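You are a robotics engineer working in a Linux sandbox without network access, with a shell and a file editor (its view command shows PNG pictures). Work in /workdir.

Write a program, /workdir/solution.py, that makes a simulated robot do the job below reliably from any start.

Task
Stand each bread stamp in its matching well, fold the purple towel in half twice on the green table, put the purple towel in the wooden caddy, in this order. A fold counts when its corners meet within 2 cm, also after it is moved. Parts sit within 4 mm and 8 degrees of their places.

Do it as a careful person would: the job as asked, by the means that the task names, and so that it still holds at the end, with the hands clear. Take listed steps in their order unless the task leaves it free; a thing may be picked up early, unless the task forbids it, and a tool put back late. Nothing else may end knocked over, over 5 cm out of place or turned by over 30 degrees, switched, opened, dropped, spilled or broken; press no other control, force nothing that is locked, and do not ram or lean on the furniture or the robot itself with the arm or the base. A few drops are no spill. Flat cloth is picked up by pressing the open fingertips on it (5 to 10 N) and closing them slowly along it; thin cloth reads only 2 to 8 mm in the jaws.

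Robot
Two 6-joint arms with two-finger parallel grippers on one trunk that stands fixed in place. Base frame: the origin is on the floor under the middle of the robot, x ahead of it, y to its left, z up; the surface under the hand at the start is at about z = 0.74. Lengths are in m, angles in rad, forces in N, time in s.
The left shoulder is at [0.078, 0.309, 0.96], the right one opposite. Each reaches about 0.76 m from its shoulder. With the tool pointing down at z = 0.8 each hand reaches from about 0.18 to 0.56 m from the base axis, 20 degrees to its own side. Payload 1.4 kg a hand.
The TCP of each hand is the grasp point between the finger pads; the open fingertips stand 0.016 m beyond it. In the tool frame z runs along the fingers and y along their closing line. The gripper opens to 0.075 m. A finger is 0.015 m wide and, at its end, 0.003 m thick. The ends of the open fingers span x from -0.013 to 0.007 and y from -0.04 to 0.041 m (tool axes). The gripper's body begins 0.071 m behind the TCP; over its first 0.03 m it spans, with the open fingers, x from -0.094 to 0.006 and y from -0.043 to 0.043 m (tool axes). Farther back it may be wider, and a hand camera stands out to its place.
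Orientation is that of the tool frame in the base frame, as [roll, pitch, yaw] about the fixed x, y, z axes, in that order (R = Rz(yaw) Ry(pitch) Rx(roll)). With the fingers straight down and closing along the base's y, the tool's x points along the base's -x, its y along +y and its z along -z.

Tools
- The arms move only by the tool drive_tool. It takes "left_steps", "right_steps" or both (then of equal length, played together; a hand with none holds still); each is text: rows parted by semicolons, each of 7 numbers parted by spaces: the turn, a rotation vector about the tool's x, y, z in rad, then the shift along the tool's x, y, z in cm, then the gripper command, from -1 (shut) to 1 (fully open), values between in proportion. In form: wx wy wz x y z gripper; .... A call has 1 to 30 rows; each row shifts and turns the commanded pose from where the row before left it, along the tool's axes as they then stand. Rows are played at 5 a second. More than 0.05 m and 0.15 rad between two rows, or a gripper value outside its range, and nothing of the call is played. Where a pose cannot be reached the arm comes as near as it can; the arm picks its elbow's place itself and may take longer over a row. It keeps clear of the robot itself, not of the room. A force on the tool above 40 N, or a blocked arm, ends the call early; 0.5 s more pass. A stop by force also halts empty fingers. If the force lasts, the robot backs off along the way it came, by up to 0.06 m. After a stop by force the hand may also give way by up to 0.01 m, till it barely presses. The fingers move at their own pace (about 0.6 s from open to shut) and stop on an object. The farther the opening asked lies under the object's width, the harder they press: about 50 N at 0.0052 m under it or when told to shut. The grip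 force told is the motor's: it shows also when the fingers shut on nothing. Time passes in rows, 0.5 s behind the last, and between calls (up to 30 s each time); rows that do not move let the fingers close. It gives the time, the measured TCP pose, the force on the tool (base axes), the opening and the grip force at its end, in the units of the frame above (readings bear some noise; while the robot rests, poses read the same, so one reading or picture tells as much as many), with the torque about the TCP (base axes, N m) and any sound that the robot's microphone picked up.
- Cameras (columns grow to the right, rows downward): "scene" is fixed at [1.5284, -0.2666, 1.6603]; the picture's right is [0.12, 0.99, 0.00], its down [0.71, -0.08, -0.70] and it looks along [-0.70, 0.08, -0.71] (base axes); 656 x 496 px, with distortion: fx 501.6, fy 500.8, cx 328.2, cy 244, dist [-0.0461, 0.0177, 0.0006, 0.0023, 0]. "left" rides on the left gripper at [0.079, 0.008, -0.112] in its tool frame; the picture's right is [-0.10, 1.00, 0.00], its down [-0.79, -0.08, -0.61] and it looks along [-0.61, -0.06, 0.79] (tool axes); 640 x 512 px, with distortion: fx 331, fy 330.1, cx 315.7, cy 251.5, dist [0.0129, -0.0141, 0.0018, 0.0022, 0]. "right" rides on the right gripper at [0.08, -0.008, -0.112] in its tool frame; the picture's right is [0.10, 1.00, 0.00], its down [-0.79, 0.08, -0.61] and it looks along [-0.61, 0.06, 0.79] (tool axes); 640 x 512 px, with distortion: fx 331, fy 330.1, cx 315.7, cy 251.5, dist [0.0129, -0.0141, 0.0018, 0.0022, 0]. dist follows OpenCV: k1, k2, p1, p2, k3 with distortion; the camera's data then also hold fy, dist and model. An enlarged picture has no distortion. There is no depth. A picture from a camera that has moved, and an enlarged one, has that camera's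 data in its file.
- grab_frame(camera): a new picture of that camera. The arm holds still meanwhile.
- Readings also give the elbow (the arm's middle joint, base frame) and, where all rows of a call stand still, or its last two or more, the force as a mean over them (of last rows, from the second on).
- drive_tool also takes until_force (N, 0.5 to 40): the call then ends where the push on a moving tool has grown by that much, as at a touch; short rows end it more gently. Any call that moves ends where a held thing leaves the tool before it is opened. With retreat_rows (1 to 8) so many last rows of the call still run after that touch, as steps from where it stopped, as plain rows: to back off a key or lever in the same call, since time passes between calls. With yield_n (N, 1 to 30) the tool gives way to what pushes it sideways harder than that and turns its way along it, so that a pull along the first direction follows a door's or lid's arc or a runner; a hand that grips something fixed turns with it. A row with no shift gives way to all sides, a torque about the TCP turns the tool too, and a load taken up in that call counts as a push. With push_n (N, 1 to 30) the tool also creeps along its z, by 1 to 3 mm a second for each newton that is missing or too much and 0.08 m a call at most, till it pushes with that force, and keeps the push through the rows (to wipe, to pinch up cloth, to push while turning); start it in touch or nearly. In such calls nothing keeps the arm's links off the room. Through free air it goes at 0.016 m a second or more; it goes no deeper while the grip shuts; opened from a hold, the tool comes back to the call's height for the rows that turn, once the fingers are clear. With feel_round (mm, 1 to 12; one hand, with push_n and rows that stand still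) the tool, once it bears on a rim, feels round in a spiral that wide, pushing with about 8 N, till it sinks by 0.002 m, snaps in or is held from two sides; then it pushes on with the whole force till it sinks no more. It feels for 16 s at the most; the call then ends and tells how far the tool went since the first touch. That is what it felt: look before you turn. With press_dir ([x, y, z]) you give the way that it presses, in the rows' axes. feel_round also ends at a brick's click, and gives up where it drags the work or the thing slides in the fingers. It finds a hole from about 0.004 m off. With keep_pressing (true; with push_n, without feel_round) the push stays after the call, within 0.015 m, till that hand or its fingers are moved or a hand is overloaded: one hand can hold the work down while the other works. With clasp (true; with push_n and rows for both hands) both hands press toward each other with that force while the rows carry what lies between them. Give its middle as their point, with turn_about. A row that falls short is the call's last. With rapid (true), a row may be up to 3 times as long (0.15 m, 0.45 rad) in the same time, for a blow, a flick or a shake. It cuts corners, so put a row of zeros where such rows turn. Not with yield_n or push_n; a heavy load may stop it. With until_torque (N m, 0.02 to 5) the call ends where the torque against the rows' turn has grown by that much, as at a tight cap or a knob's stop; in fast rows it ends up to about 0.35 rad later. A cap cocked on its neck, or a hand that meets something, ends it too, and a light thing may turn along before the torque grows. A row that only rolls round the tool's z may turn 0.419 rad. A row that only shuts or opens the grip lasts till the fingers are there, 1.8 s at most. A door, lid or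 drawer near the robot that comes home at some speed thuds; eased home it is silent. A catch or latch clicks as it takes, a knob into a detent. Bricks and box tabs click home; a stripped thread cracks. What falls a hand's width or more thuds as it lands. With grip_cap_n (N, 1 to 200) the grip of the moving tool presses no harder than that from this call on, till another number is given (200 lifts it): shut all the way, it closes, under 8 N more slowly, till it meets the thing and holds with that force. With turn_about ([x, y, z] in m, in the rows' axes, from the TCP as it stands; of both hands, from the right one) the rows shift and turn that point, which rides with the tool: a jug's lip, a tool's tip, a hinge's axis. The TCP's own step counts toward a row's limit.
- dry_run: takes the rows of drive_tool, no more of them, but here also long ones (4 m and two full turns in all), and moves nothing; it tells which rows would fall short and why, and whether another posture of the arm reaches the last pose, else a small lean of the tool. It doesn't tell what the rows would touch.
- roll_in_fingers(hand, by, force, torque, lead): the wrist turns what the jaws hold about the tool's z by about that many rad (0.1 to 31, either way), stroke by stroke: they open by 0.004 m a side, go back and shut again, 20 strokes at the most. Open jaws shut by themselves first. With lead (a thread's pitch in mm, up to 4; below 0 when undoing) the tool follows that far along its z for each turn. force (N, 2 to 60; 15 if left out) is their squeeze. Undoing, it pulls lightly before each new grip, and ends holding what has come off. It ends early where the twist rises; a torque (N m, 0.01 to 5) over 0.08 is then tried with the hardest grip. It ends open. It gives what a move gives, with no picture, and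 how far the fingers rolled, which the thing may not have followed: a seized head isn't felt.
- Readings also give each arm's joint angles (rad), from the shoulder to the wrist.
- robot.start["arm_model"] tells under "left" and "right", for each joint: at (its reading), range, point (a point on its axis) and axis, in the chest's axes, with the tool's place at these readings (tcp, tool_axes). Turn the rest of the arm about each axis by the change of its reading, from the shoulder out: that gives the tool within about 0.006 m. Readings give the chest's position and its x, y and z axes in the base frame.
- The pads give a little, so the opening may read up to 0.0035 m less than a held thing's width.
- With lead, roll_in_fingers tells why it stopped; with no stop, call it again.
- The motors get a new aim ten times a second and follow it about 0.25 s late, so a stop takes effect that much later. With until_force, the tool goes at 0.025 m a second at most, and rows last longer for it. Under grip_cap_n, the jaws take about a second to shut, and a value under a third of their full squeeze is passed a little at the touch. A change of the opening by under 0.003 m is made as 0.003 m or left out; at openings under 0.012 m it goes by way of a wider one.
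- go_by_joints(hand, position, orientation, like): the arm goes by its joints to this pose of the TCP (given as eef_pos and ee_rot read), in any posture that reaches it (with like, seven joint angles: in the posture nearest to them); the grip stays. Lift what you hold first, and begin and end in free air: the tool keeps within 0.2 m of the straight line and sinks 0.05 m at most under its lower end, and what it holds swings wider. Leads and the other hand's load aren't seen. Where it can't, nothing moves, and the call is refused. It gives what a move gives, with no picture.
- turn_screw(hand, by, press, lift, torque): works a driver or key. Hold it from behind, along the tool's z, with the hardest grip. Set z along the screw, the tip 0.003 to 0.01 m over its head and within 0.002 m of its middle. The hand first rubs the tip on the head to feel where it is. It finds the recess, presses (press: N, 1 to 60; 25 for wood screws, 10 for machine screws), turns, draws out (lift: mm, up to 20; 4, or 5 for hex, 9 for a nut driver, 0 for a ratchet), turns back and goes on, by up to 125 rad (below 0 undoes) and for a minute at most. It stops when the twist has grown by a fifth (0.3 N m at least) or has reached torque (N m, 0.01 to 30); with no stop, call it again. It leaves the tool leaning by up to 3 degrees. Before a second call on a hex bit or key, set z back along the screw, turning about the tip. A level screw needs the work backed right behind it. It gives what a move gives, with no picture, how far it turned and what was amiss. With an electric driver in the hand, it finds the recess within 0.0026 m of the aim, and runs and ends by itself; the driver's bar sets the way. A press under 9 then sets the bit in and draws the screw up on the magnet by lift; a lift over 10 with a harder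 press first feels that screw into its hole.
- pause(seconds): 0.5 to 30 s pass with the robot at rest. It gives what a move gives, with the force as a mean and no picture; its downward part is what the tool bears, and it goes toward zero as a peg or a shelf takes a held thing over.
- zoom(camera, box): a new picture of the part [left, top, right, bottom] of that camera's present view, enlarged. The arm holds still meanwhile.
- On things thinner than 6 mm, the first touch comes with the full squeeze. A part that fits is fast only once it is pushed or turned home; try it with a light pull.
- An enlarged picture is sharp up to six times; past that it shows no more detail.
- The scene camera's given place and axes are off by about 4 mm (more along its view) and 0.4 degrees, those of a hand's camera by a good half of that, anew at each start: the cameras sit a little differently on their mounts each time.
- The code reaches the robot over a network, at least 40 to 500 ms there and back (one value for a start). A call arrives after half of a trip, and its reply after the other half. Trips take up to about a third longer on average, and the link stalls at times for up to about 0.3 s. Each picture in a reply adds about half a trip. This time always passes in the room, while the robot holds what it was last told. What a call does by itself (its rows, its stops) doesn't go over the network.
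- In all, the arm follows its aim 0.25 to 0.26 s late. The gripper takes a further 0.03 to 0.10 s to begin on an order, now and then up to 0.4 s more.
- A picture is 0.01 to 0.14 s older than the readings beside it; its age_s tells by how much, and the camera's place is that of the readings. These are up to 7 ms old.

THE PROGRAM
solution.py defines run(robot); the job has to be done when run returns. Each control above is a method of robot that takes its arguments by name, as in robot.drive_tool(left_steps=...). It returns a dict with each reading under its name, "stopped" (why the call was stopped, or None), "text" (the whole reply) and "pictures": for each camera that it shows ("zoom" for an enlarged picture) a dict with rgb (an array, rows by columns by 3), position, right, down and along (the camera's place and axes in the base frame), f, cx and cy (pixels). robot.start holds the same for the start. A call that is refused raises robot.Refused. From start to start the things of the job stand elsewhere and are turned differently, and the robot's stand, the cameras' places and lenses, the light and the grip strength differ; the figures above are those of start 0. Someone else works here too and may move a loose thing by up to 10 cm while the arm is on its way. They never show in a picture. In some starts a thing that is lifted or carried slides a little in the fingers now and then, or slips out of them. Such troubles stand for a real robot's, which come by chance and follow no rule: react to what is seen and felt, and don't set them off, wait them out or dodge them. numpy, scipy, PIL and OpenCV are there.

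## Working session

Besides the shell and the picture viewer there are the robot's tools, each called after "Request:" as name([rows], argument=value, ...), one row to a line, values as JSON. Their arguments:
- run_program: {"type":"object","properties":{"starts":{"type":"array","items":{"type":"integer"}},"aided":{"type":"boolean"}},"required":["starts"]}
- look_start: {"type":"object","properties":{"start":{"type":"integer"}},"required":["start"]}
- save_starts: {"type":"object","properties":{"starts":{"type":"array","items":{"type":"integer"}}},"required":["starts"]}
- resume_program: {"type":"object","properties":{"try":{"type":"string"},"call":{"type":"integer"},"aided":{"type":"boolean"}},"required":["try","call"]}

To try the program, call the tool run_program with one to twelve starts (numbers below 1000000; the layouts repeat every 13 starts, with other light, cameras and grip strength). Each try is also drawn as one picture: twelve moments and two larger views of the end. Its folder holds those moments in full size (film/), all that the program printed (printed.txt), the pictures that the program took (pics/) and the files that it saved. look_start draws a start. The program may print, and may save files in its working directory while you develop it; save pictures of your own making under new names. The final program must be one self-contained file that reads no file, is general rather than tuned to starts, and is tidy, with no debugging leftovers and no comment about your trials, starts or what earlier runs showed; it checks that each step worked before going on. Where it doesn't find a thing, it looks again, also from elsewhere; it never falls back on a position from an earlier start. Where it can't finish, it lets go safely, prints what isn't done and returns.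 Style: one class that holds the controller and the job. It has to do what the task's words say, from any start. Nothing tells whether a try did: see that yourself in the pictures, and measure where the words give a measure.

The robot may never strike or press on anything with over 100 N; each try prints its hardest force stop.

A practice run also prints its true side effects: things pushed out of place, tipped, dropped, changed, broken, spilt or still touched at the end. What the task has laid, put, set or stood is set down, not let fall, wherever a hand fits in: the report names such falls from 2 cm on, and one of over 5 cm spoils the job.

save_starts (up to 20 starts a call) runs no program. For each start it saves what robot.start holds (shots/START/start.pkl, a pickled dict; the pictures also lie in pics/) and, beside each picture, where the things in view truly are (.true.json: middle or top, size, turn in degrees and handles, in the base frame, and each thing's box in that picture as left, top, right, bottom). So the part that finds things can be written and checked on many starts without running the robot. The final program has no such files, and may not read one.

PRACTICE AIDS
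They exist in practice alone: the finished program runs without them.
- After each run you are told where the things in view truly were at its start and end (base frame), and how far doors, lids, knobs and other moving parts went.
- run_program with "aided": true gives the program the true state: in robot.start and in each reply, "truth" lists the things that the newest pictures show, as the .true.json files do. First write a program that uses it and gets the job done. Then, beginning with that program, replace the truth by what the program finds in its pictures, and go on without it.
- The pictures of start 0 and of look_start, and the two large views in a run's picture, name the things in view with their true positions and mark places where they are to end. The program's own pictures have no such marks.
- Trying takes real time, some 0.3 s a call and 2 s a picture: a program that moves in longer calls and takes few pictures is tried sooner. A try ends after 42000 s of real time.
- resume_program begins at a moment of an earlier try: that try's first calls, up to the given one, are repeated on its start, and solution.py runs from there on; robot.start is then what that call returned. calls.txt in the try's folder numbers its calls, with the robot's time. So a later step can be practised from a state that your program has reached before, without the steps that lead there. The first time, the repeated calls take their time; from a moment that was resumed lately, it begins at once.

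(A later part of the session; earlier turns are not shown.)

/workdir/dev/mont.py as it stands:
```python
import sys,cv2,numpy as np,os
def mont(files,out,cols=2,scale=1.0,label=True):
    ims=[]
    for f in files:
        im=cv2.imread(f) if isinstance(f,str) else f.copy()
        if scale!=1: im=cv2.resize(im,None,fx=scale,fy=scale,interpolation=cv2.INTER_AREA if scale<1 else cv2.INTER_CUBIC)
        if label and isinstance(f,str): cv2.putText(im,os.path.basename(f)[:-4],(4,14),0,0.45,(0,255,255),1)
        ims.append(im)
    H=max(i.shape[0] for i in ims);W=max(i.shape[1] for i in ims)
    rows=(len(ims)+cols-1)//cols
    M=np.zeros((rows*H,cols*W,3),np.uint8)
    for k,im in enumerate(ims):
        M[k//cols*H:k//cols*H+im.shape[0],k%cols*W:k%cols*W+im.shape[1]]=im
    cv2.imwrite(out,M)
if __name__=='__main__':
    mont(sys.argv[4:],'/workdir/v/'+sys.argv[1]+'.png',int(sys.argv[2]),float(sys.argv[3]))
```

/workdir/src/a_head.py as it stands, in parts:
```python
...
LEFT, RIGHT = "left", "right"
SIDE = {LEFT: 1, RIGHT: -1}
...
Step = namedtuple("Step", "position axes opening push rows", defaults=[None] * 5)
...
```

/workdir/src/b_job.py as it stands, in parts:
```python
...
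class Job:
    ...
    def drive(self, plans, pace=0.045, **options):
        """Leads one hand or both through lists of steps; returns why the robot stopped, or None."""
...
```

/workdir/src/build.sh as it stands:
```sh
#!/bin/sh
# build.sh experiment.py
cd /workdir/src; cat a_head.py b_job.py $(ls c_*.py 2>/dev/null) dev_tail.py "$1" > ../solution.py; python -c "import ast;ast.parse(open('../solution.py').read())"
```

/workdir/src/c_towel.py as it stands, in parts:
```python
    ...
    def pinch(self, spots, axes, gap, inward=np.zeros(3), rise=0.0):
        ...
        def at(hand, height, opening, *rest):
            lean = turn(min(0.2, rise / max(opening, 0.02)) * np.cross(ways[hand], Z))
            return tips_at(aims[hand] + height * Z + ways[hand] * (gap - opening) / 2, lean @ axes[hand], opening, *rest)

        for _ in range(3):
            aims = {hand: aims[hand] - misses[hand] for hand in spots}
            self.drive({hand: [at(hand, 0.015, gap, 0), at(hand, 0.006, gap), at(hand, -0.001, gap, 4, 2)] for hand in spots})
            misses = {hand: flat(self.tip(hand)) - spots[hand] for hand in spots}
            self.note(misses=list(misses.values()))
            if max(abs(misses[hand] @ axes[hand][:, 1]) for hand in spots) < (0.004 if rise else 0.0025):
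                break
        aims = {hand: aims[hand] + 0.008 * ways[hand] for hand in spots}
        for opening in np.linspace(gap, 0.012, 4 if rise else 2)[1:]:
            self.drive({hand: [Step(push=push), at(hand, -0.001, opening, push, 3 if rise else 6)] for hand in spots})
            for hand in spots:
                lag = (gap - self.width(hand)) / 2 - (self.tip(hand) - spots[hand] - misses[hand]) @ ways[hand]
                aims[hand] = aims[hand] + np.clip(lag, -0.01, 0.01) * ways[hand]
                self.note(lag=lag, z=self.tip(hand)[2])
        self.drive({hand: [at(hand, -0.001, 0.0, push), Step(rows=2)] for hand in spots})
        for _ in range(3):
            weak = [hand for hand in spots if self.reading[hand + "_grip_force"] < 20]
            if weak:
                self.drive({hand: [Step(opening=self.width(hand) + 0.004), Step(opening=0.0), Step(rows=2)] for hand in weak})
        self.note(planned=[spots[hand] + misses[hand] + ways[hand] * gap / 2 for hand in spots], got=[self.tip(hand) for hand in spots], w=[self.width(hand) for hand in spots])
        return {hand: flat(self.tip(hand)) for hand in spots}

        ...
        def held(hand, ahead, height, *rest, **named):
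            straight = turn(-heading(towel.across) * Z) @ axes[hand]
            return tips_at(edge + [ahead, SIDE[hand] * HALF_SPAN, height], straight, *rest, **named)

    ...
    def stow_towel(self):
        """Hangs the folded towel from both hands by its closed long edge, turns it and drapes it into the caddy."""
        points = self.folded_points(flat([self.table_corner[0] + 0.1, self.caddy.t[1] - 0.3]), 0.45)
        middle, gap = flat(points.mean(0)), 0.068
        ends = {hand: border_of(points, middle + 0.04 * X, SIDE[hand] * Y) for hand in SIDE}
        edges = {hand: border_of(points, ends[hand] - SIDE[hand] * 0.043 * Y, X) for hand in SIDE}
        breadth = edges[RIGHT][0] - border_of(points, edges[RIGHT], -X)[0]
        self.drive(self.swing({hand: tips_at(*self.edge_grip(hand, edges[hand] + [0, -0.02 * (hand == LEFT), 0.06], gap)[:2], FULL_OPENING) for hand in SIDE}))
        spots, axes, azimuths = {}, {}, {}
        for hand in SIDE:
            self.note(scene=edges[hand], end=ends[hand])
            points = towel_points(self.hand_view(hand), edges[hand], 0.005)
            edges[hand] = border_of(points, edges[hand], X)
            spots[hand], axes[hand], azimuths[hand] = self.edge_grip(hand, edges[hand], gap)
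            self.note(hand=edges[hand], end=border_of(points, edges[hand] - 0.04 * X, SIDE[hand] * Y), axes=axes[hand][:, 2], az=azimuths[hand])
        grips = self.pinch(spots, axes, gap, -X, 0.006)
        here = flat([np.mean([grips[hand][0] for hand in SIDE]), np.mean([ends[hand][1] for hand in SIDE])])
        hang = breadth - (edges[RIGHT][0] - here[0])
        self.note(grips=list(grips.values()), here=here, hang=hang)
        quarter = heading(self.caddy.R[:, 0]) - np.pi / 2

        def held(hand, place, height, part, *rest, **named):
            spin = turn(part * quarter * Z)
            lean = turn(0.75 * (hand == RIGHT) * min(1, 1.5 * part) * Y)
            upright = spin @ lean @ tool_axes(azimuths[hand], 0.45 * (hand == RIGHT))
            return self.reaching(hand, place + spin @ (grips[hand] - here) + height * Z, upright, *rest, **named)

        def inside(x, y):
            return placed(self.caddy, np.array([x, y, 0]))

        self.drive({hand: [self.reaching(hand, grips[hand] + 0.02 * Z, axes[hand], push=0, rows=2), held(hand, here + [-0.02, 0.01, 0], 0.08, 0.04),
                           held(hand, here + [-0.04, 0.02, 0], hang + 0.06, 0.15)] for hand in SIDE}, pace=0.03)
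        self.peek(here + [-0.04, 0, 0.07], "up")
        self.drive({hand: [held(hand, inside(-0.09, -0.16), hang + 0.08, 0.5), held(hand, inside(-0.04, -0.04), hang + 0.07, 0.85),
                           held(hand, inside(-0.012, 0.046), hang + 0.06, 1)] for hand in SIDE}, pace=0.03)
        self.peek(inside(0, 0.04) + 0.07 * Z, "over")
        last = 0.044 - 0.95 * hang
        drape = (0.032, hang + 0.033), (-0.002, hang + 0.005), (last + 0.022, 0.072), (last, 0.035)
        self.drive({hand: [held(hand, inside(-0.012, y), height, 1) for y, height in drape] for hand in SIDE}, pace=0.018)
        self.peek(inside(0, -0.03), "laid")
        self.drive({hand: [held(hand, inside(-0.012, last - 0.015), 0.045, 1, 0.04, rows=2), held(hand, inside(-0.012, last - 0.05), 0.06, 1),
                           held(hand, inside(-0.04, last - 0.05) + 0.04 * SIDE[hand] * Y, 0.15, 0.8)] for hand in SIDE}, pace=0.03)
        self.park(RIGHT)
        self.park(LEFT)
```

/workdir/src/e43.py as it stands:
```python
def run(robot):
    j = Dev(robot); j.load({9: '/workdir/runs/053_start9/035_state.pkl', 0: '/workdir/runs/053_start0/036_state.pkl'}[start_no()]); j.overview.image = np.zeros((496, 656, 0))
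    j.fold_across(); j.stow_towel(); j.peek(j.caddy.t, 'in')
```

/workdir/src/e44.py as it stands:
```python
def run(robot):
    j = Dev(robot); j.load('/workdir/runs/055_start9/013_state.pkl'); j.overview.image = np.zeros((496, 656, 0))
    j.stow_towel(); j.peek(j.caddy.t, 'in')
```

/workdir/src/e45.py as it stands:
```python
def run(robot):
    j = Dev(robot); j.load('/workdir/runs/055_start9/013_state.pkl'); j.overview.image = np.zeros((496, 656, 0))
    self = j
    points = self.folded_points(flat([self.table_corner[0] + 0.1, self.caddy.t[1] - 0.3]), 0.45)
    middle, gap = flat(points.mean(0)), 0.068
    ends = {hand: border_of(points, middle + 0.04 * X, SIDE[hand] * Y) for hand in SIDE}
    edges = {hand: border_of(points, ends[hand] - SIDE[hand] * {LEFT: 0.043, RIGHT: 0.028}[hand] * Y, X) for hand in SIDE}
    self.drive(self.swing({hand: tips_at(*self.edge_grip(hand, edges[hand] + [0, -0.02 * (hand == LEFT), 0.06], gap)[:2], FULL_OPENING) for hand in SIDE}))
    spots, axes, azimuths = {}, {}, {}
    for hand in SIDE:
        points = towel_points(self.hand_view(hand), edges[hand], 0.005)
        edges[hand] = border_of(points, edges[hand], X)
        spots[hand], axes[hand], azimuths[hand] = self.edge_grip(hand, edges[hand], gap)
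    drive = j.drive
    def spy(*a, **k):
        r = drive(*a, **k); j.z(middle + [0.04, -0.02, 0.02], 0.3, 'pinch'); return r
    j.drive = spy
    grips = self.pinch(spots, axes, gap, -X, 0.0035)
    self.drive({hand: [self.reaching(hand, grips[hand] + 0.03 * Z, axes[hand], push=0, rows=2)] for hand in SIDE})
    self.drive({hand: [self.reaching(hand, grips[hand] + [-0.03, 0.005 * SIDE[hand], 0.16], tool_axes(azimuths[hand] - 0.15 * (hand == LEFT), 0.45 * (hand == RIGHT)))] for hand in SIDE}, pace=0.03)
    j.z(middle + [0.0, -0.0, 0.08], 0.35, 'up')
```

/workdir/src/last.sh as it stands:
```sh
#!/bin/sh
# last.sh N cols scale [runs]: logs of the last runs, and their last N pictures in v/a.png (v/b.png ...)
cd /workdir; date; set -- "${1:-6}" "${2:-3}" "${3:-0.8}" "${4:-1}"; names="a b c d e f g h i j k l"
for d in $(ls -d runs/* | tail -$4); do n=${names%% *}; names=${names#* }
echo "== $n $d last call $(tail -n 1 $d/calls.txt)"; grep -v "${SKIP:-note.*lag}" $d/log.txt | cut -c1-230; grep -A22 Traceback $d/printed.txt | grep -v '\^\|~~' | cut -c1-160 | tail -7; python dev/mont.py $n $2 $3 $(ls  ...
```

```bash
SKIP=zzz /workdir/src/last.sh 8 3 0.8
```

```text
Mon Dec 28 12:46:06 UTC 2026
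== a runs/057_start9 last call 53 108.8 s drive_tool
TOWEL seen #1 [[0.337, -0.192, 0.751], [0.33, -0.196, 0.744], [0.332, -0.196, 0.742], [0.331, -0.189, 0.741]] d01,02,03,12,13,23 [11. 11. 12.  3.  8.  7.] top 0.765 open 0.26
  File "solution.py", line 984, in spy
    r = drive(*a, **k); j.z(middle + [0.04, -0.02, 0.02], 0.3, 'pinch'); return r
  File "solution.py", line 889, in drive
    if s.overview is not None: s.save()
  File "solution.py", line 902, in save
    pickle.dump({k: v for k, v in s.__dict__.items() if k not in ('robot', 'reading', 'fit_log') and not k.startswith('overview')} | dict(goal={h: tuple(g) for 
AttributeError: Can't get local object 'run.<locals>.spy'
```

View /workdir/v/a.png

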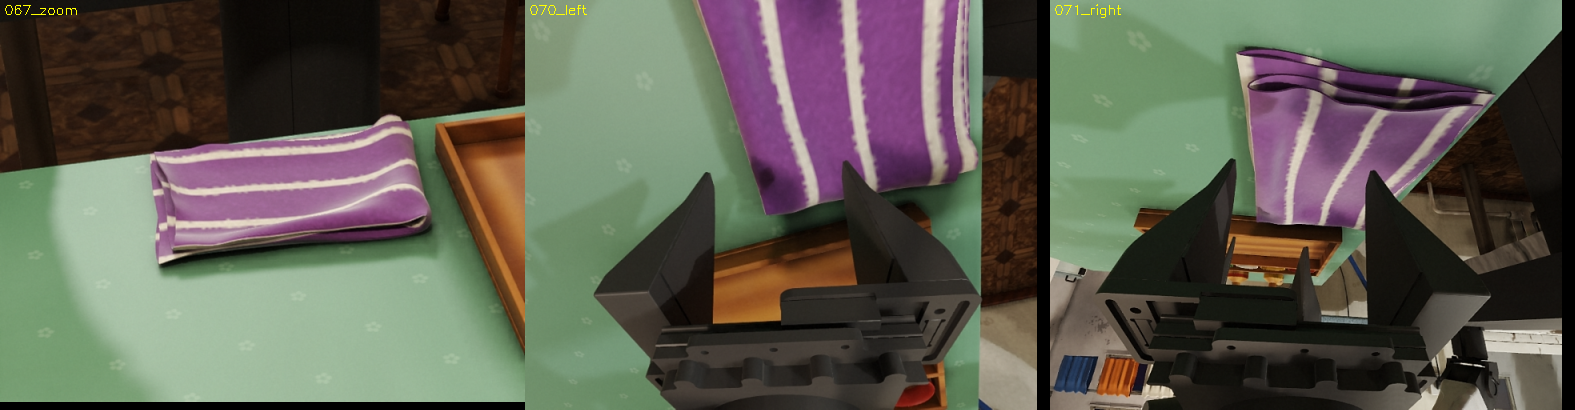

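```bash
cd /workdir/src; sed -i 's/    j.drive = spy/    j.drive = spy; Dev.save = lambda s: None/' e45.py; ./build.sh e45.py
```

```text
(no output)
```

Request:
resume_program(try="055_start9", call=48, aided=true)

```text
start 9: the program ran to its end; ended at 122 s after 19 calls; force stops 0; side effects: bc towel is still touched; picture: runs/058_start9/film.png
truly, at the start (base frame, m): wooden caddy middle [0.52, 0.19, 0.755], turned 90.0 degrees; smallest bread stamp middle [0.471, 0.505, 0.754], turned -179.0 degrees; small bread stamp middle [0.665, 0.386, 0.796], turned -93.0 degrees; medium bread stamp middle [0.406, 0.4, 0.796], turned 90.0 degrees; large bread stamp middle [0.482, 0.37, 0.796], turned 176.0 degrees; largest bread stamp middle [0.574, 0.397, 0.796], turned -87.0 degrees; purple towel middle [0.511, -0.349, 0.738], its own corners [[0.709, -0.145, 0.741], [0.397, -0.094, 0.742], [0.321, -0.546, 0.73], [0.633, -0.539, 0.675]], 96% lying open; green table top [0.72, 0.07, 0.74], turned 90.0 degrees; wooden caddy top [0.52, 0.154, 0.748], turned 90.0 degrees; stamp board middle [0.54, 0.4, 0.745], turned 90.0 degrees
truly, at the end (base frame, m): wooden caddy middle [0.52, 0.19, 0.755], turned 90.0 degrees; smallest bread stamp middle [0.471, 0.505, 0.754], turned -179.0 degrees; small bread stamp middle [0.665, 0.386, 0.796], turned -93.0 degrees; medium bread stamp middle [0.406, 0.4, 0.796], turned 90.0 degrees; large bread stamp middle [0.482, 0.37, 0.796], turned 176.0 degrees; largest bread stamp middle [0.574, 0.397, 0.796], turned -87.0 degrees; purple towel middle [0.39, -0.089, 0.862], its own corners [[0.369, -0.197, 0.807], [0.381, -0.205, 0.801], [0.386, -0.204, 0.803], [0.389, -0.199, 0.799]], 6% lying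 open; green table top [0.72, 0.07, 0.74], turned 90.0 degrees; wooden caddy top [0.52, 0.154, 0.748], turned 90.0 degrees
```

```bash
SKIP=zzz /workdir/src/last.sh 8 3 0.8
```

```text
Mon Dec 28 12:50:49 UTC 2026
== a runs/058_start9 last call 67 121.7 s zoom
TOWEL seen #1 [[0.337, -0.192, 0.751], [0.33, -0.196, 0.744], [0.332, -0.196, 0.742], [0.331, -0.189, 0.741]] d01,02,03,12,13,23 [11. 11. 12.  3.  8.  7.] top 0.765 open 0.26
TOWEL pinch #6 [[0.336, -0.192, 0.747], [0.329, -0.195, 0.744], [0.332, -0.195, 0.743], [0.331, -0.189, 0.741]] d01,02,03,12,13,23 [8. 6. 8. 3. 7. 6.] top 0.764 open 0.26
  note #6 misses [[-0.0008  0.0009  0.    ]
 [-0.003   0.0007  0.    ]]
TOWEL pinch #8 [[0.34, -0.192, 0.747], [0.333, -0.195, 0.744], [0.336, -0.196, 0.743], [0.335, -0.19, 0.741]] d01,02,03,12,13,23 [8. 7. 8. 3. 6. 6.] top 0.767 open 0.25
  note #8 lag 0.0021 z 0.7447
  note #8 lag 0.0025 z 0.7434
TOWEL pinch #10 [[0.341, -0.192, 0.747], [0.334, -0.196, 0.744], [0.337, -0.196, 0.743], [0.337, -0.19, 0.741]] d01,02,03,12,13,23 [9. 7. 7. 3. 7. 6.] top 0.779 open 0.23
  note #10 lag 0.0019 z 0.7448
  note #10 lag 0.0025 z 0.7435
  TEXT 11 stopped in row 4 (left hand): the held thing left the tool; the commanded pose is now the measured one
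TOWEL pinch #12 [[0.342, -0.193, 0.748], [0.338, -0.197, 0.744], [0.342, -0.196, 0.742], [0.341, -0.192, 0.741]] d01,02,03,12,13,23 [7. 7. 7. 5. 7. 4.] top 0.786 open 0.2
  note #12 lag 0.0075 z 0.7488
  note #12 lag 0.007 z 0.7466
TOWEL pinch #14 [[0.332, -0.192, 0.749], [0.328, -0.196, 0.743], [0.332, -0.195, 0.742], [0.33, -0.191, 0.741]] d01,02,03,12,13,23 [8. 8. 8. 4. 6. 5.] top 0.785 open 0.19
  note #14 planned [[ 0.4329  0.0014  0.74  ]
 [ 0.4241 -0.1715  0.74  ]] got [[ 0.4274 -0.0041  0.7457]
 [ 0.4222 -0.1682  0.7442]] w [0.0062 0.007 ]
TOWEL pinch #16 [[0.327, -0.189, 0.746], [0.323, -0.193, 0.744], [0.328, -0.192, 0.742], [0.326, -0.188, 0.741]] d01,02,03,12,13,23 [6. 5. 5. 5. 7. 5.] top 0.806 open 0.17
TOWEL pinch #18 [[0.367, -0.197, 0.807], [0.382, -0.205, 0.8], [0.385, -0.204, 0.803], [0.388, -0.199, 0.798]] d01,02,03,12,13,23 [18. 20. 23.  4.  9.  8.] top 0.935 open 0.06
TOWEL up #19 [[0.358, -0.195, 0.809], [0.364, -0.203, 0.802], [0.373, -0.202, 0.803], [0.375, -0.198, 0.799]] d01,02,03,12,13,23 [12. 18. 20.  9. 12.  6.] top 0.935 open 0.07
```

View /workdir/v/a.png

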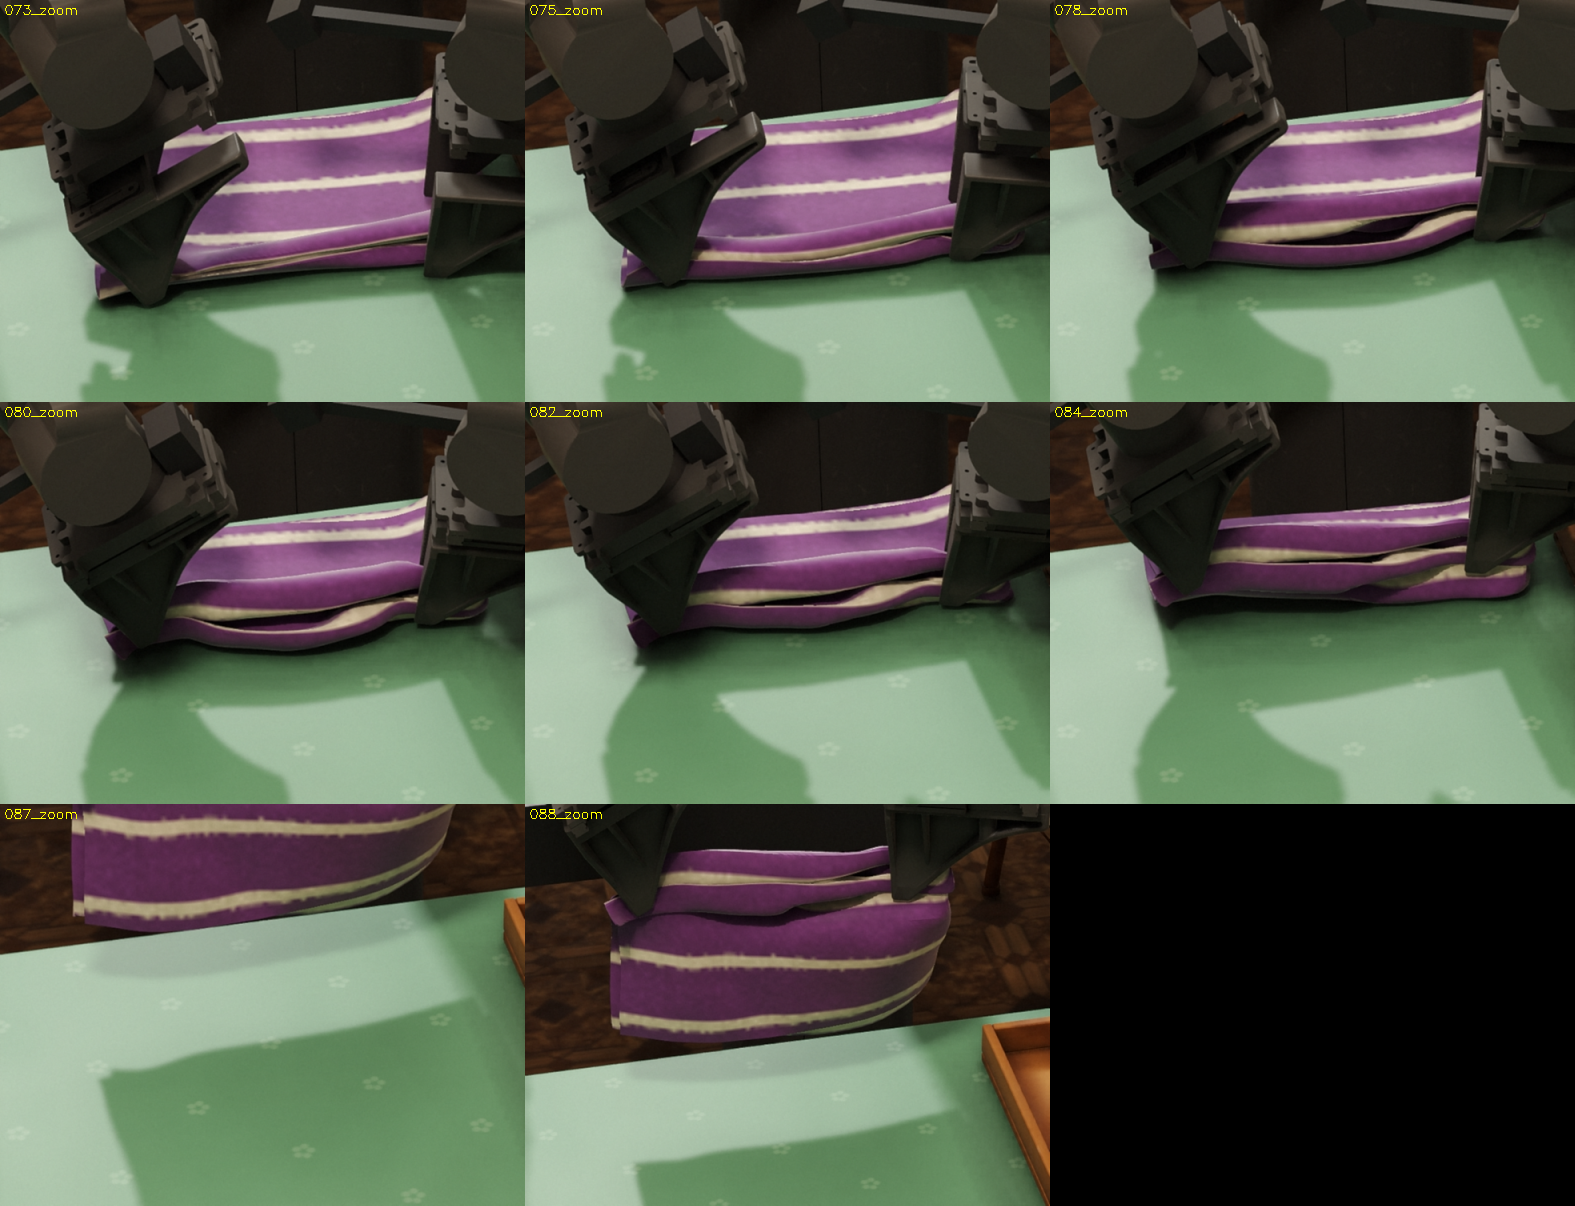

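```bash
cd /workdir/src; python - <<'EOF'
s=open('c_towel.py').read()
s=s.replace("for opening in np.linspace(gap, 0.012, 4 if rise else 2)[1:]:","for opening in np.linspace(gap, 0.017, 4 if rise else 2)[1:]:")
s=s.replace("self.drive({hand: [at(hand, -0.001, 0.0, push), Step(rows=2)] for hand in spots})","self.drive({hand: [at(hand, -0.001, 0.0, push, 2), Step(rows=2)] for hand in spots})")
s=s.replace("ends[hand] - SIDE[hand] * 0.043 * Y, X) for hand in SIDE}","ends[hand] - inset * Y, X) for hand, inset in ((LEFT, 0.043), (RIGHT, -0.028))}")
s=s.replace("-X, 0.006)","-X, 0.0035)")
s=s.replace("spin @ (grips[hand] - here) + height * Z","spin @ (grips[hand] - here + 0.004 * SIDE[hand] * Y) + height * Z")
s=s.replace("held(hand, inside(-0.012, 0.046), hang + 0.06, 1)]","held(hand, inside(-0.012, 0.028), hang + 0.05, 1)]")
s=s.replace("last = 0.044 - 0.95 * hang","last = 0.036 - 0.95 * hang").replace("drape = (0.032, hang + 0.033), (-0.002, hang + 0.005)","drape = (0.024, hang + 0.022), (-0.006, hang + 0.002)")
open('c_towel.py','w').write(s)
EOF
./build.sh e44.py
```

```text
(no output)
```

Request:
resume_program(try="055_start9", call=48, aided=true)

```text
start 9: the program ran to its end; ended at 141 s after 20 calls; force stops 0; side effects: none; picture: runs/059_start9/film.png
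truly, at the start (base frame, m): wooden caddy middle [0.52, 0.19, 0.755], turned 90.0 degrees; smallest bread stamp middle [0.471, 0.505, 0.754], turned -179.0 degrees; small bread stamp middle [0.665, 0.386, 0.796], turned -93.0 degrees; medium bread stamp middle [0.406, 0.4, 0.796], turned 90.0 degrees; large bread stamp middle [0.482, 0.37, 0.796], turned 176.0 degrees; largest bread stamp middle [0.574, 0.397, 0.796], turned -87.0 degrees; purple towel middle [0.511, -0.349, 0.738], its own corners [[0.709, -0.145, 0.741], [0.397, -0.094, 0.742], [0.321, -0.546, 0.73], [0.633, -0.539, 0.675]], 96% lying open; green table top [0.72, 0.07, 0.74], turned 90.0 degrees; wooden caddy top [0.52, 0.154, 0.748], turned 90.0 degrees; stamp board middle [0.54, 0.4, 0.745], turned 90.0 degrees
truly, at the end (base frame, m): wooden caddy middle [0.52, 0.19, 0.755], turned 90.0 degrees; smallest bread stamp middle [0.471, 0.505, 0.754], turned -179.0 degrees; small bread stamp middle [0.665, 0.386, 0.796], turned -93.0 degrees; medium bread stamp middle [0.406, 0.4, 0.796], turned 90.0 degrees; large bread stamp middle [0.482, 0.37, 0.796], turned 176.0 degrees; largest bread stamp middle [0.574, 0.397, 0.796], turned -87.0 degrees; purple towel middle [0.509, 0.162, 0.756], its own corners [[0.4, 0.237, 0.755], [0.397, 0.236, 0.751], [0.393, 0.226, 0.751], [0.401, 0.221, 0.749]], 26% lying open; green table top [0.72, 0.07, 0.74], turned 90.0 degrees; wooden caddy top [0.52, 0.154, 0.748], turned 90.0 degrees; stamp board middle [0.54, 0.4, 0.745], turned 90.0 degrees
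```

```bash
/workdir/src/last.sh 4 4 0.65; cd /workdir/src; ./build.sh e43.py
```

```text
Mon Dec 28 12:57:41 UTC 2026
== a runs/059_start9 last call 68 141.4 s zoom
TOWEL seen #1 [[0.337, -0.192, 0.751], [0.33, -0.196, 0.744], [0.332, -0.196, 0.742], [0.331, -0.189, 0.741]] d01,02,03,12,13,23 [11. 11. 12.  3.  8.  7.] top 0.765 open 0.26
  note #2 scene [ 0.4911 -0.0142  0.74  ] end [0.4421 0.0288 0.74  ]
  note #3 hand [ 0.4921 -0.0142  0.74  ] end [0.4521 0.0278 0.74  ] axes [-0.0216 -0.0975 -0.995 ] az 1.3526
  note #3 scene [ 0.4751 -0.1722  0.74  ] end [ 0.4421 -0.2002  0.74  ]
  note #4 hand [ 0.4871 -0.1722  0.74  ] end [ 0.4471 -0.2052  0.74  ] axes [ 0.      0.435  -0.9004] az 1.5708
  note #5 misses [[-0.0004  0.0004  0.    ]
 [-0.0033  0.0015  0.    ]]
  TEXT 8 stopped in row 4 (left hand): the held thing left the tool; the commanded pose is now the measured one
  note #10 planned [[ 0.4333  0.0009  0.74  ]
 [ 0.4238 -0.1708  0.74  ]] got [[ 0.4225 -0.0022  0.7455]
 [ 0.4182 -0.1675  0.7442]] w [0.0043 0.007 ]
  note #10 grips [[ 0.4225 -0.0022  0.74  ]
 [ 0.4182 -0.1675  0.74  ]] here [ 0.4203 -0.0857  0.74  ] hang 0.0802
TOWEL up #12 [[0.332, -0.169, 0.788], [0.336, -0.176, 0.78], [0.349, -0.183, 0.785], [0.352, -0.178, 0.779]] d01,02,03,12,13,23 [11. 22. 24. 16. 16.  8.] top 0.915 open 0.07
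    widths 0.0039 0.007
TOWEL over #14 [[0.4, 0.25, 0.782], [0.397, 0.229, 0.77], [0.394, 0.221, 0.771], [0.401, 0.217, 0.764]] d01,02,03,12,13,23 [24. 32. 38.  9. 14. 11.] top 0.898 open 0.09
    widths 0.0039 0.0066
TOWEL laid #16 [[0.4, 0.237, 0.755], [0.397, 0.236, 0.751], [0.393, 0.225, 0.751], [0.401, 0.22, 0.749]] d01,02,03,12,13,23 [ 5. 14. 18. 12. 17. 10.] top 0.806 open 0.18
    widths 0.0039 0.0066
TOWEL in #20 [[0.4, 0.237, 0.755], [0.397, 0.236, 0.751], [0.393, 0.226, 0.751], [0.401, 0.221, 0.749]] d01,02,03,12,13,23 [ 5. 14. 17. 11. 16. 10.] top 0.786 open 0.26
    widths 0.0749 0.0749
```

View /workdir/v/a.png

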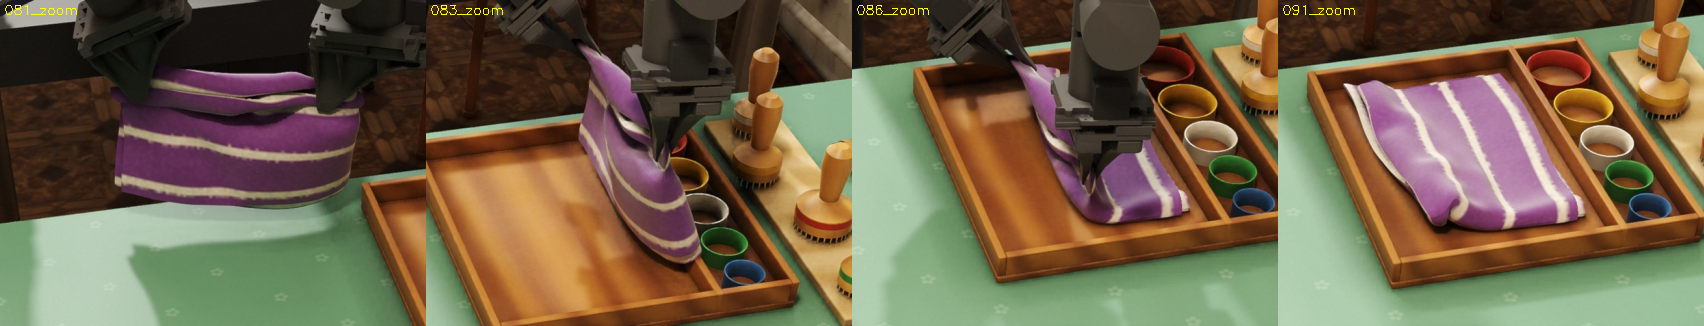

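```bash
cd /workdir/src; python - <<'EOF'
s=open('c_towel.py').read()
s=s.replace("last = 0.036 - 0.95 * hang","last = 0.026 - 0.95 * hang").replace("drape = (0.024, hang + 0.022), (-0.006, hang + 0.002), (last + 0.022, 0.072), (last, 0.035)","drape = (0.03, hang + 0.024), (0.0, hang + 0.002), (last + 0.027, 0.066), (last, 0.032)")
s=s.replace("inside(-0.012, 0.028), hang + 0.05","inside(-0.012, 0.032), hang + 0.05")
s=s.replace('''            self.drive({hand: [Step(push=push), at(hand, -0.001, opening, push, 3 if rise else 6)] for hand in spots})
''','''            if self.drive({hand: [Step(push=push), at(hand, -0.001, opening, push, 3 if rise else 6)] for hand in spots}):
                continue
''')
open('c_towel.py','w').write(s)
EOF
./build.sh e43.py
```

```text
(no output)
```

Request:
resume_program(try="053_start0", call=35, aided=true)

```text
start 0: the program ran to its end; ended at 148 s after 33 calls; force stops 1, the hardest at 40 N; side effects: none; picture: runs/060_start0/film.png
truly, at the start (base frame, m): wooden caddy middle [0.476, 0.097, 0.755], turned 89.0 degrees; smallest bread stamp middle [0.487, 0.3, 0.796], turned 90.0 degrees; small bread stamp middle [0.647, 0.314, 0.796], turned 8.0 degrees; medium bread stamp middle [0.314, 0.441, 0.757], turned -160.0 degrees; large bread stamp middle [0.426, 0.3, 0.796], turned 90.0 degrees; largest bread stamp middle [0.559, 0.333, 0.796], turned -11.0 degrees; purple towel middle [0.459, -0.414, 0.74], its own corners [[0.664, -0.215, 0.741], [0.353, -0.155, 0.742], [0.262, -0.606, 0.741], [0.573, -0.655, 0.715]], 100% lying open; green table top [0.67, -0.03, 0.74], turned 90.0 degrees; wooden caddy top [0.476, 0.061, 0.748], turned 89.0 degrees; stamp board middle [0.49, 0.3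, 0.745], turned 90.0 degrees
truly, at the end (base frame, m): wooden caddy middle [0.476, 0.097, 0.755], turned 89.0 degrees; smallest bread stamp middle [0.487, 0.3, 0.796], turned 90.0 degrees; small bread stamp middle [0.647, 0.314, 0.796], turned 8.0 degrees; medium bread stamp middle [0.314, 0.441, 0.757], turned -160.0 degrees; large bread stamp middle [0.426, 0.3, 0.796], turned 90.0 degrees; largest bread stamp middle [0.559, 0.333, 0.796], turned -11.0 degrees; purple towel middle [0.49, 0.062, 0.759], its own corners [[0.424, 0.12, 0.755], [0.422, 0.142, 0.751], [0.339, 0.076, 0.766], [0.341, 0.095, 0.751]], 29% lying open; green table top [0.67, -0.03, 0.74], turned 90.0 degrees; wooden caddy top [0.476, 0.061, 0.748], turned 89.0 degrees; stamp board middle [0.49, 0.3, 0.745], turned 90.0 degrees
```

```bash
/workdir/src/last.sh 12 4 0.65
```

```text
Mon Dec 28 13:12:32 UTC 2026
== a runs/060_start0 last call 68 148.0 s zoom
TOWEL seen #1 [[0.268, -0.088, 0.741], [0.26, -0.096, 0.743], [0.28, -0.553, 0.743], [0.278, -0.547, 0.741]] d01,02,03,12,13,23 [ 11. 465. 459. 457. 451.   7.] top 0.756 open 0.53
  TEXT 2 stops so far: 1, the hardest at 40 N
  TEXT 4 stops so far: 1, the hardest at 40 N
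  note #4 misses [[-0.0021 -0.0004  0.    ]]
  TEXT 5 stops so far: 1, the hardest at 40 N
  TEXT 6 stops so far: 1, the hardest at 40 N
  TEXT 7 stops so far: 1, the hardest at 40 N
  TEXT 8 stops so far: 1, the hardest at 40 N
  note #8 planned [[ 0.3096 -0.135   0.74  ]] got [[ 0.3134 -0.1376  0.7408]] w [0.0026]
  TEXT 9 stops so far: 1, the hardest at 40 N
TOWEL seen #10 [[0.276, 0.051, 0.95], [0.264, 0.039, 0.951], [0.265, -0.29, 0.743], [0.263, -0.284, 0.741]] d01,02,03,12,13,23 [ 17. 399. 395. 389. 385.   7.] top 0.954 open 0.39
  note #10 seen_corner [ 0.2498 -0.0986  0.74  ] corner [ 0.2397 -0.085   0.74  ] bite [ 0.3134 -0.1376  0.74  ] tail [ 0.2444 -0.2859  0.74  ] end [ 0.3102 -0.2393  0.74  ]
  TEXT 11 stops so far: 1, the hardest at 40 N
  TEXT 12 stops so far: 1, the hardest at 40 N
  TEXT 13 stops so far: 1, the hardest at 40 N
TOWEL seen #14 [[0.275, -0.274, 0.746], [0.271, -0.278, 0.744], [0.265, -0.292, 0.742], [0.263, -0.286, 0.741]] d01,02,03,12,13,23 [ 6. 21. 18. 15. 12.  6.] top 0.76 open 0.28
  TEXT 15 stops so far: 1, the hardest at 40 N
  note #15 scene [ 0.398  -0.0999  0.74  ] end [ 0.3564 -0.0569  0.74  ]
  note #16 hand [ 0.404  -0.0999  0.74  ] end [ 0.364  -0.0559  0.74  ] axes [-0.0211 -0.0453 -0.9988] az 1.1345
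  note #16 scene [ 0.402  -0.2679  0.74  ] end [ 0.3564 -0.2959  0.74  ]
  note #17 hand [ 0.404  -0.2679  0.74  ] end [ 0.364  -0.3009  0.74  ] axes [ 0.      0.435  -0.9004] az 1.5708
  TEXT 18 stops so far: 1, the hardest at 40 N
  note #18 misses [[-0.0037  0.0053  0.    ]
 [-0.0032 -0.0025  0.    ]]
  TEXT 19 stops so far: 1, the hardest at 40 N
  note #19 misses [[ 0.001  -0.0021  0.    ]
 [ 0.0015  0.0002  0.    ]]
  TEXT 20 stops so far: 1, the hardest at 40 N
  TEXT 21 stops so far: 1, the hardest at 40 N
  TEXT 22 stops so far: 1, the hardest at 40 N
  TEXT 23 stops so far: 1, the hardest at 40 N
  note #23 planned [[ 0.3513 -0.0733  0.74  ]
 [ 0.3455 -0.2678  0.74  ]] got [[ 0.3521 -0.0793  0.7432]
 [ 0.348  -0.2637  0.7434]] w [0.0036 0.0056]
  note #23 grips [[ 0.3521 -0.0793  0.74  ]
 [ 0.348  -0.2637  0.74  ]] here [ 0.35   -0.1764  0.74  ] hang 0.1081
  TEXT 24 stops so far: 1, the hardest at 40 N
TOWEL up #25 [[0.274, -0.165, 0.747], [0.274, -0.166, 0.749], [0.289, -0.283, 0.814], [0.29, -0.275, 0.798]] d01,02,03,12,13,23 [  2. 137. 122. 135. 121.  18.] top 0.935 open 0.11
    widths 0.0032 0.0052
  TEXT 26 stops so far: 1, the hardest at 40 N
TOWEL over #27 [[0.422, 0.118, 0.749], [0.426, 0.152, 0.749], [0.33, 0.137, 0.808], [0.342, 0.137, 0.789]] d01,02,03,12,13,23 [ 34. 111.  91. 114.  94.  22.] top 0.919 open 0.1
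    widths 0.0032 0.0052
  TEXT 28 stops so far: 1, the hardest at 40 N
TOWEL laid #29 [[0.424, 0.12, 0.754], [0.421, 0.142, 0.75], [0.339, 0.076, 0.766], [0.341, 0.094, 0.751]] d01,02,03,12,13,23 [ 23.  96.  87. 106.  93.  24.] top 0.803 open 0.22
    widths 0.0032 0.0052
  TEXT 30 stops so far: 1, the hardest at 40 N
  TEXT 31 stops so far: 1, the hardest at 40 N
  TEXT 32 stops so far: 1, the hardest at 40 N
TOWEL in #33 [[0.424, 0.12, 0.755], [0.422, 0.142, 0.751], [0.339, 0.076, 0.766], [0.341, 0.095, 0.751]] d01,02,03,12,13,23 [ 22.  96.  87. 107.  94.  24.] top 0.796 open 0.29
    widths 0.075 0.075
```

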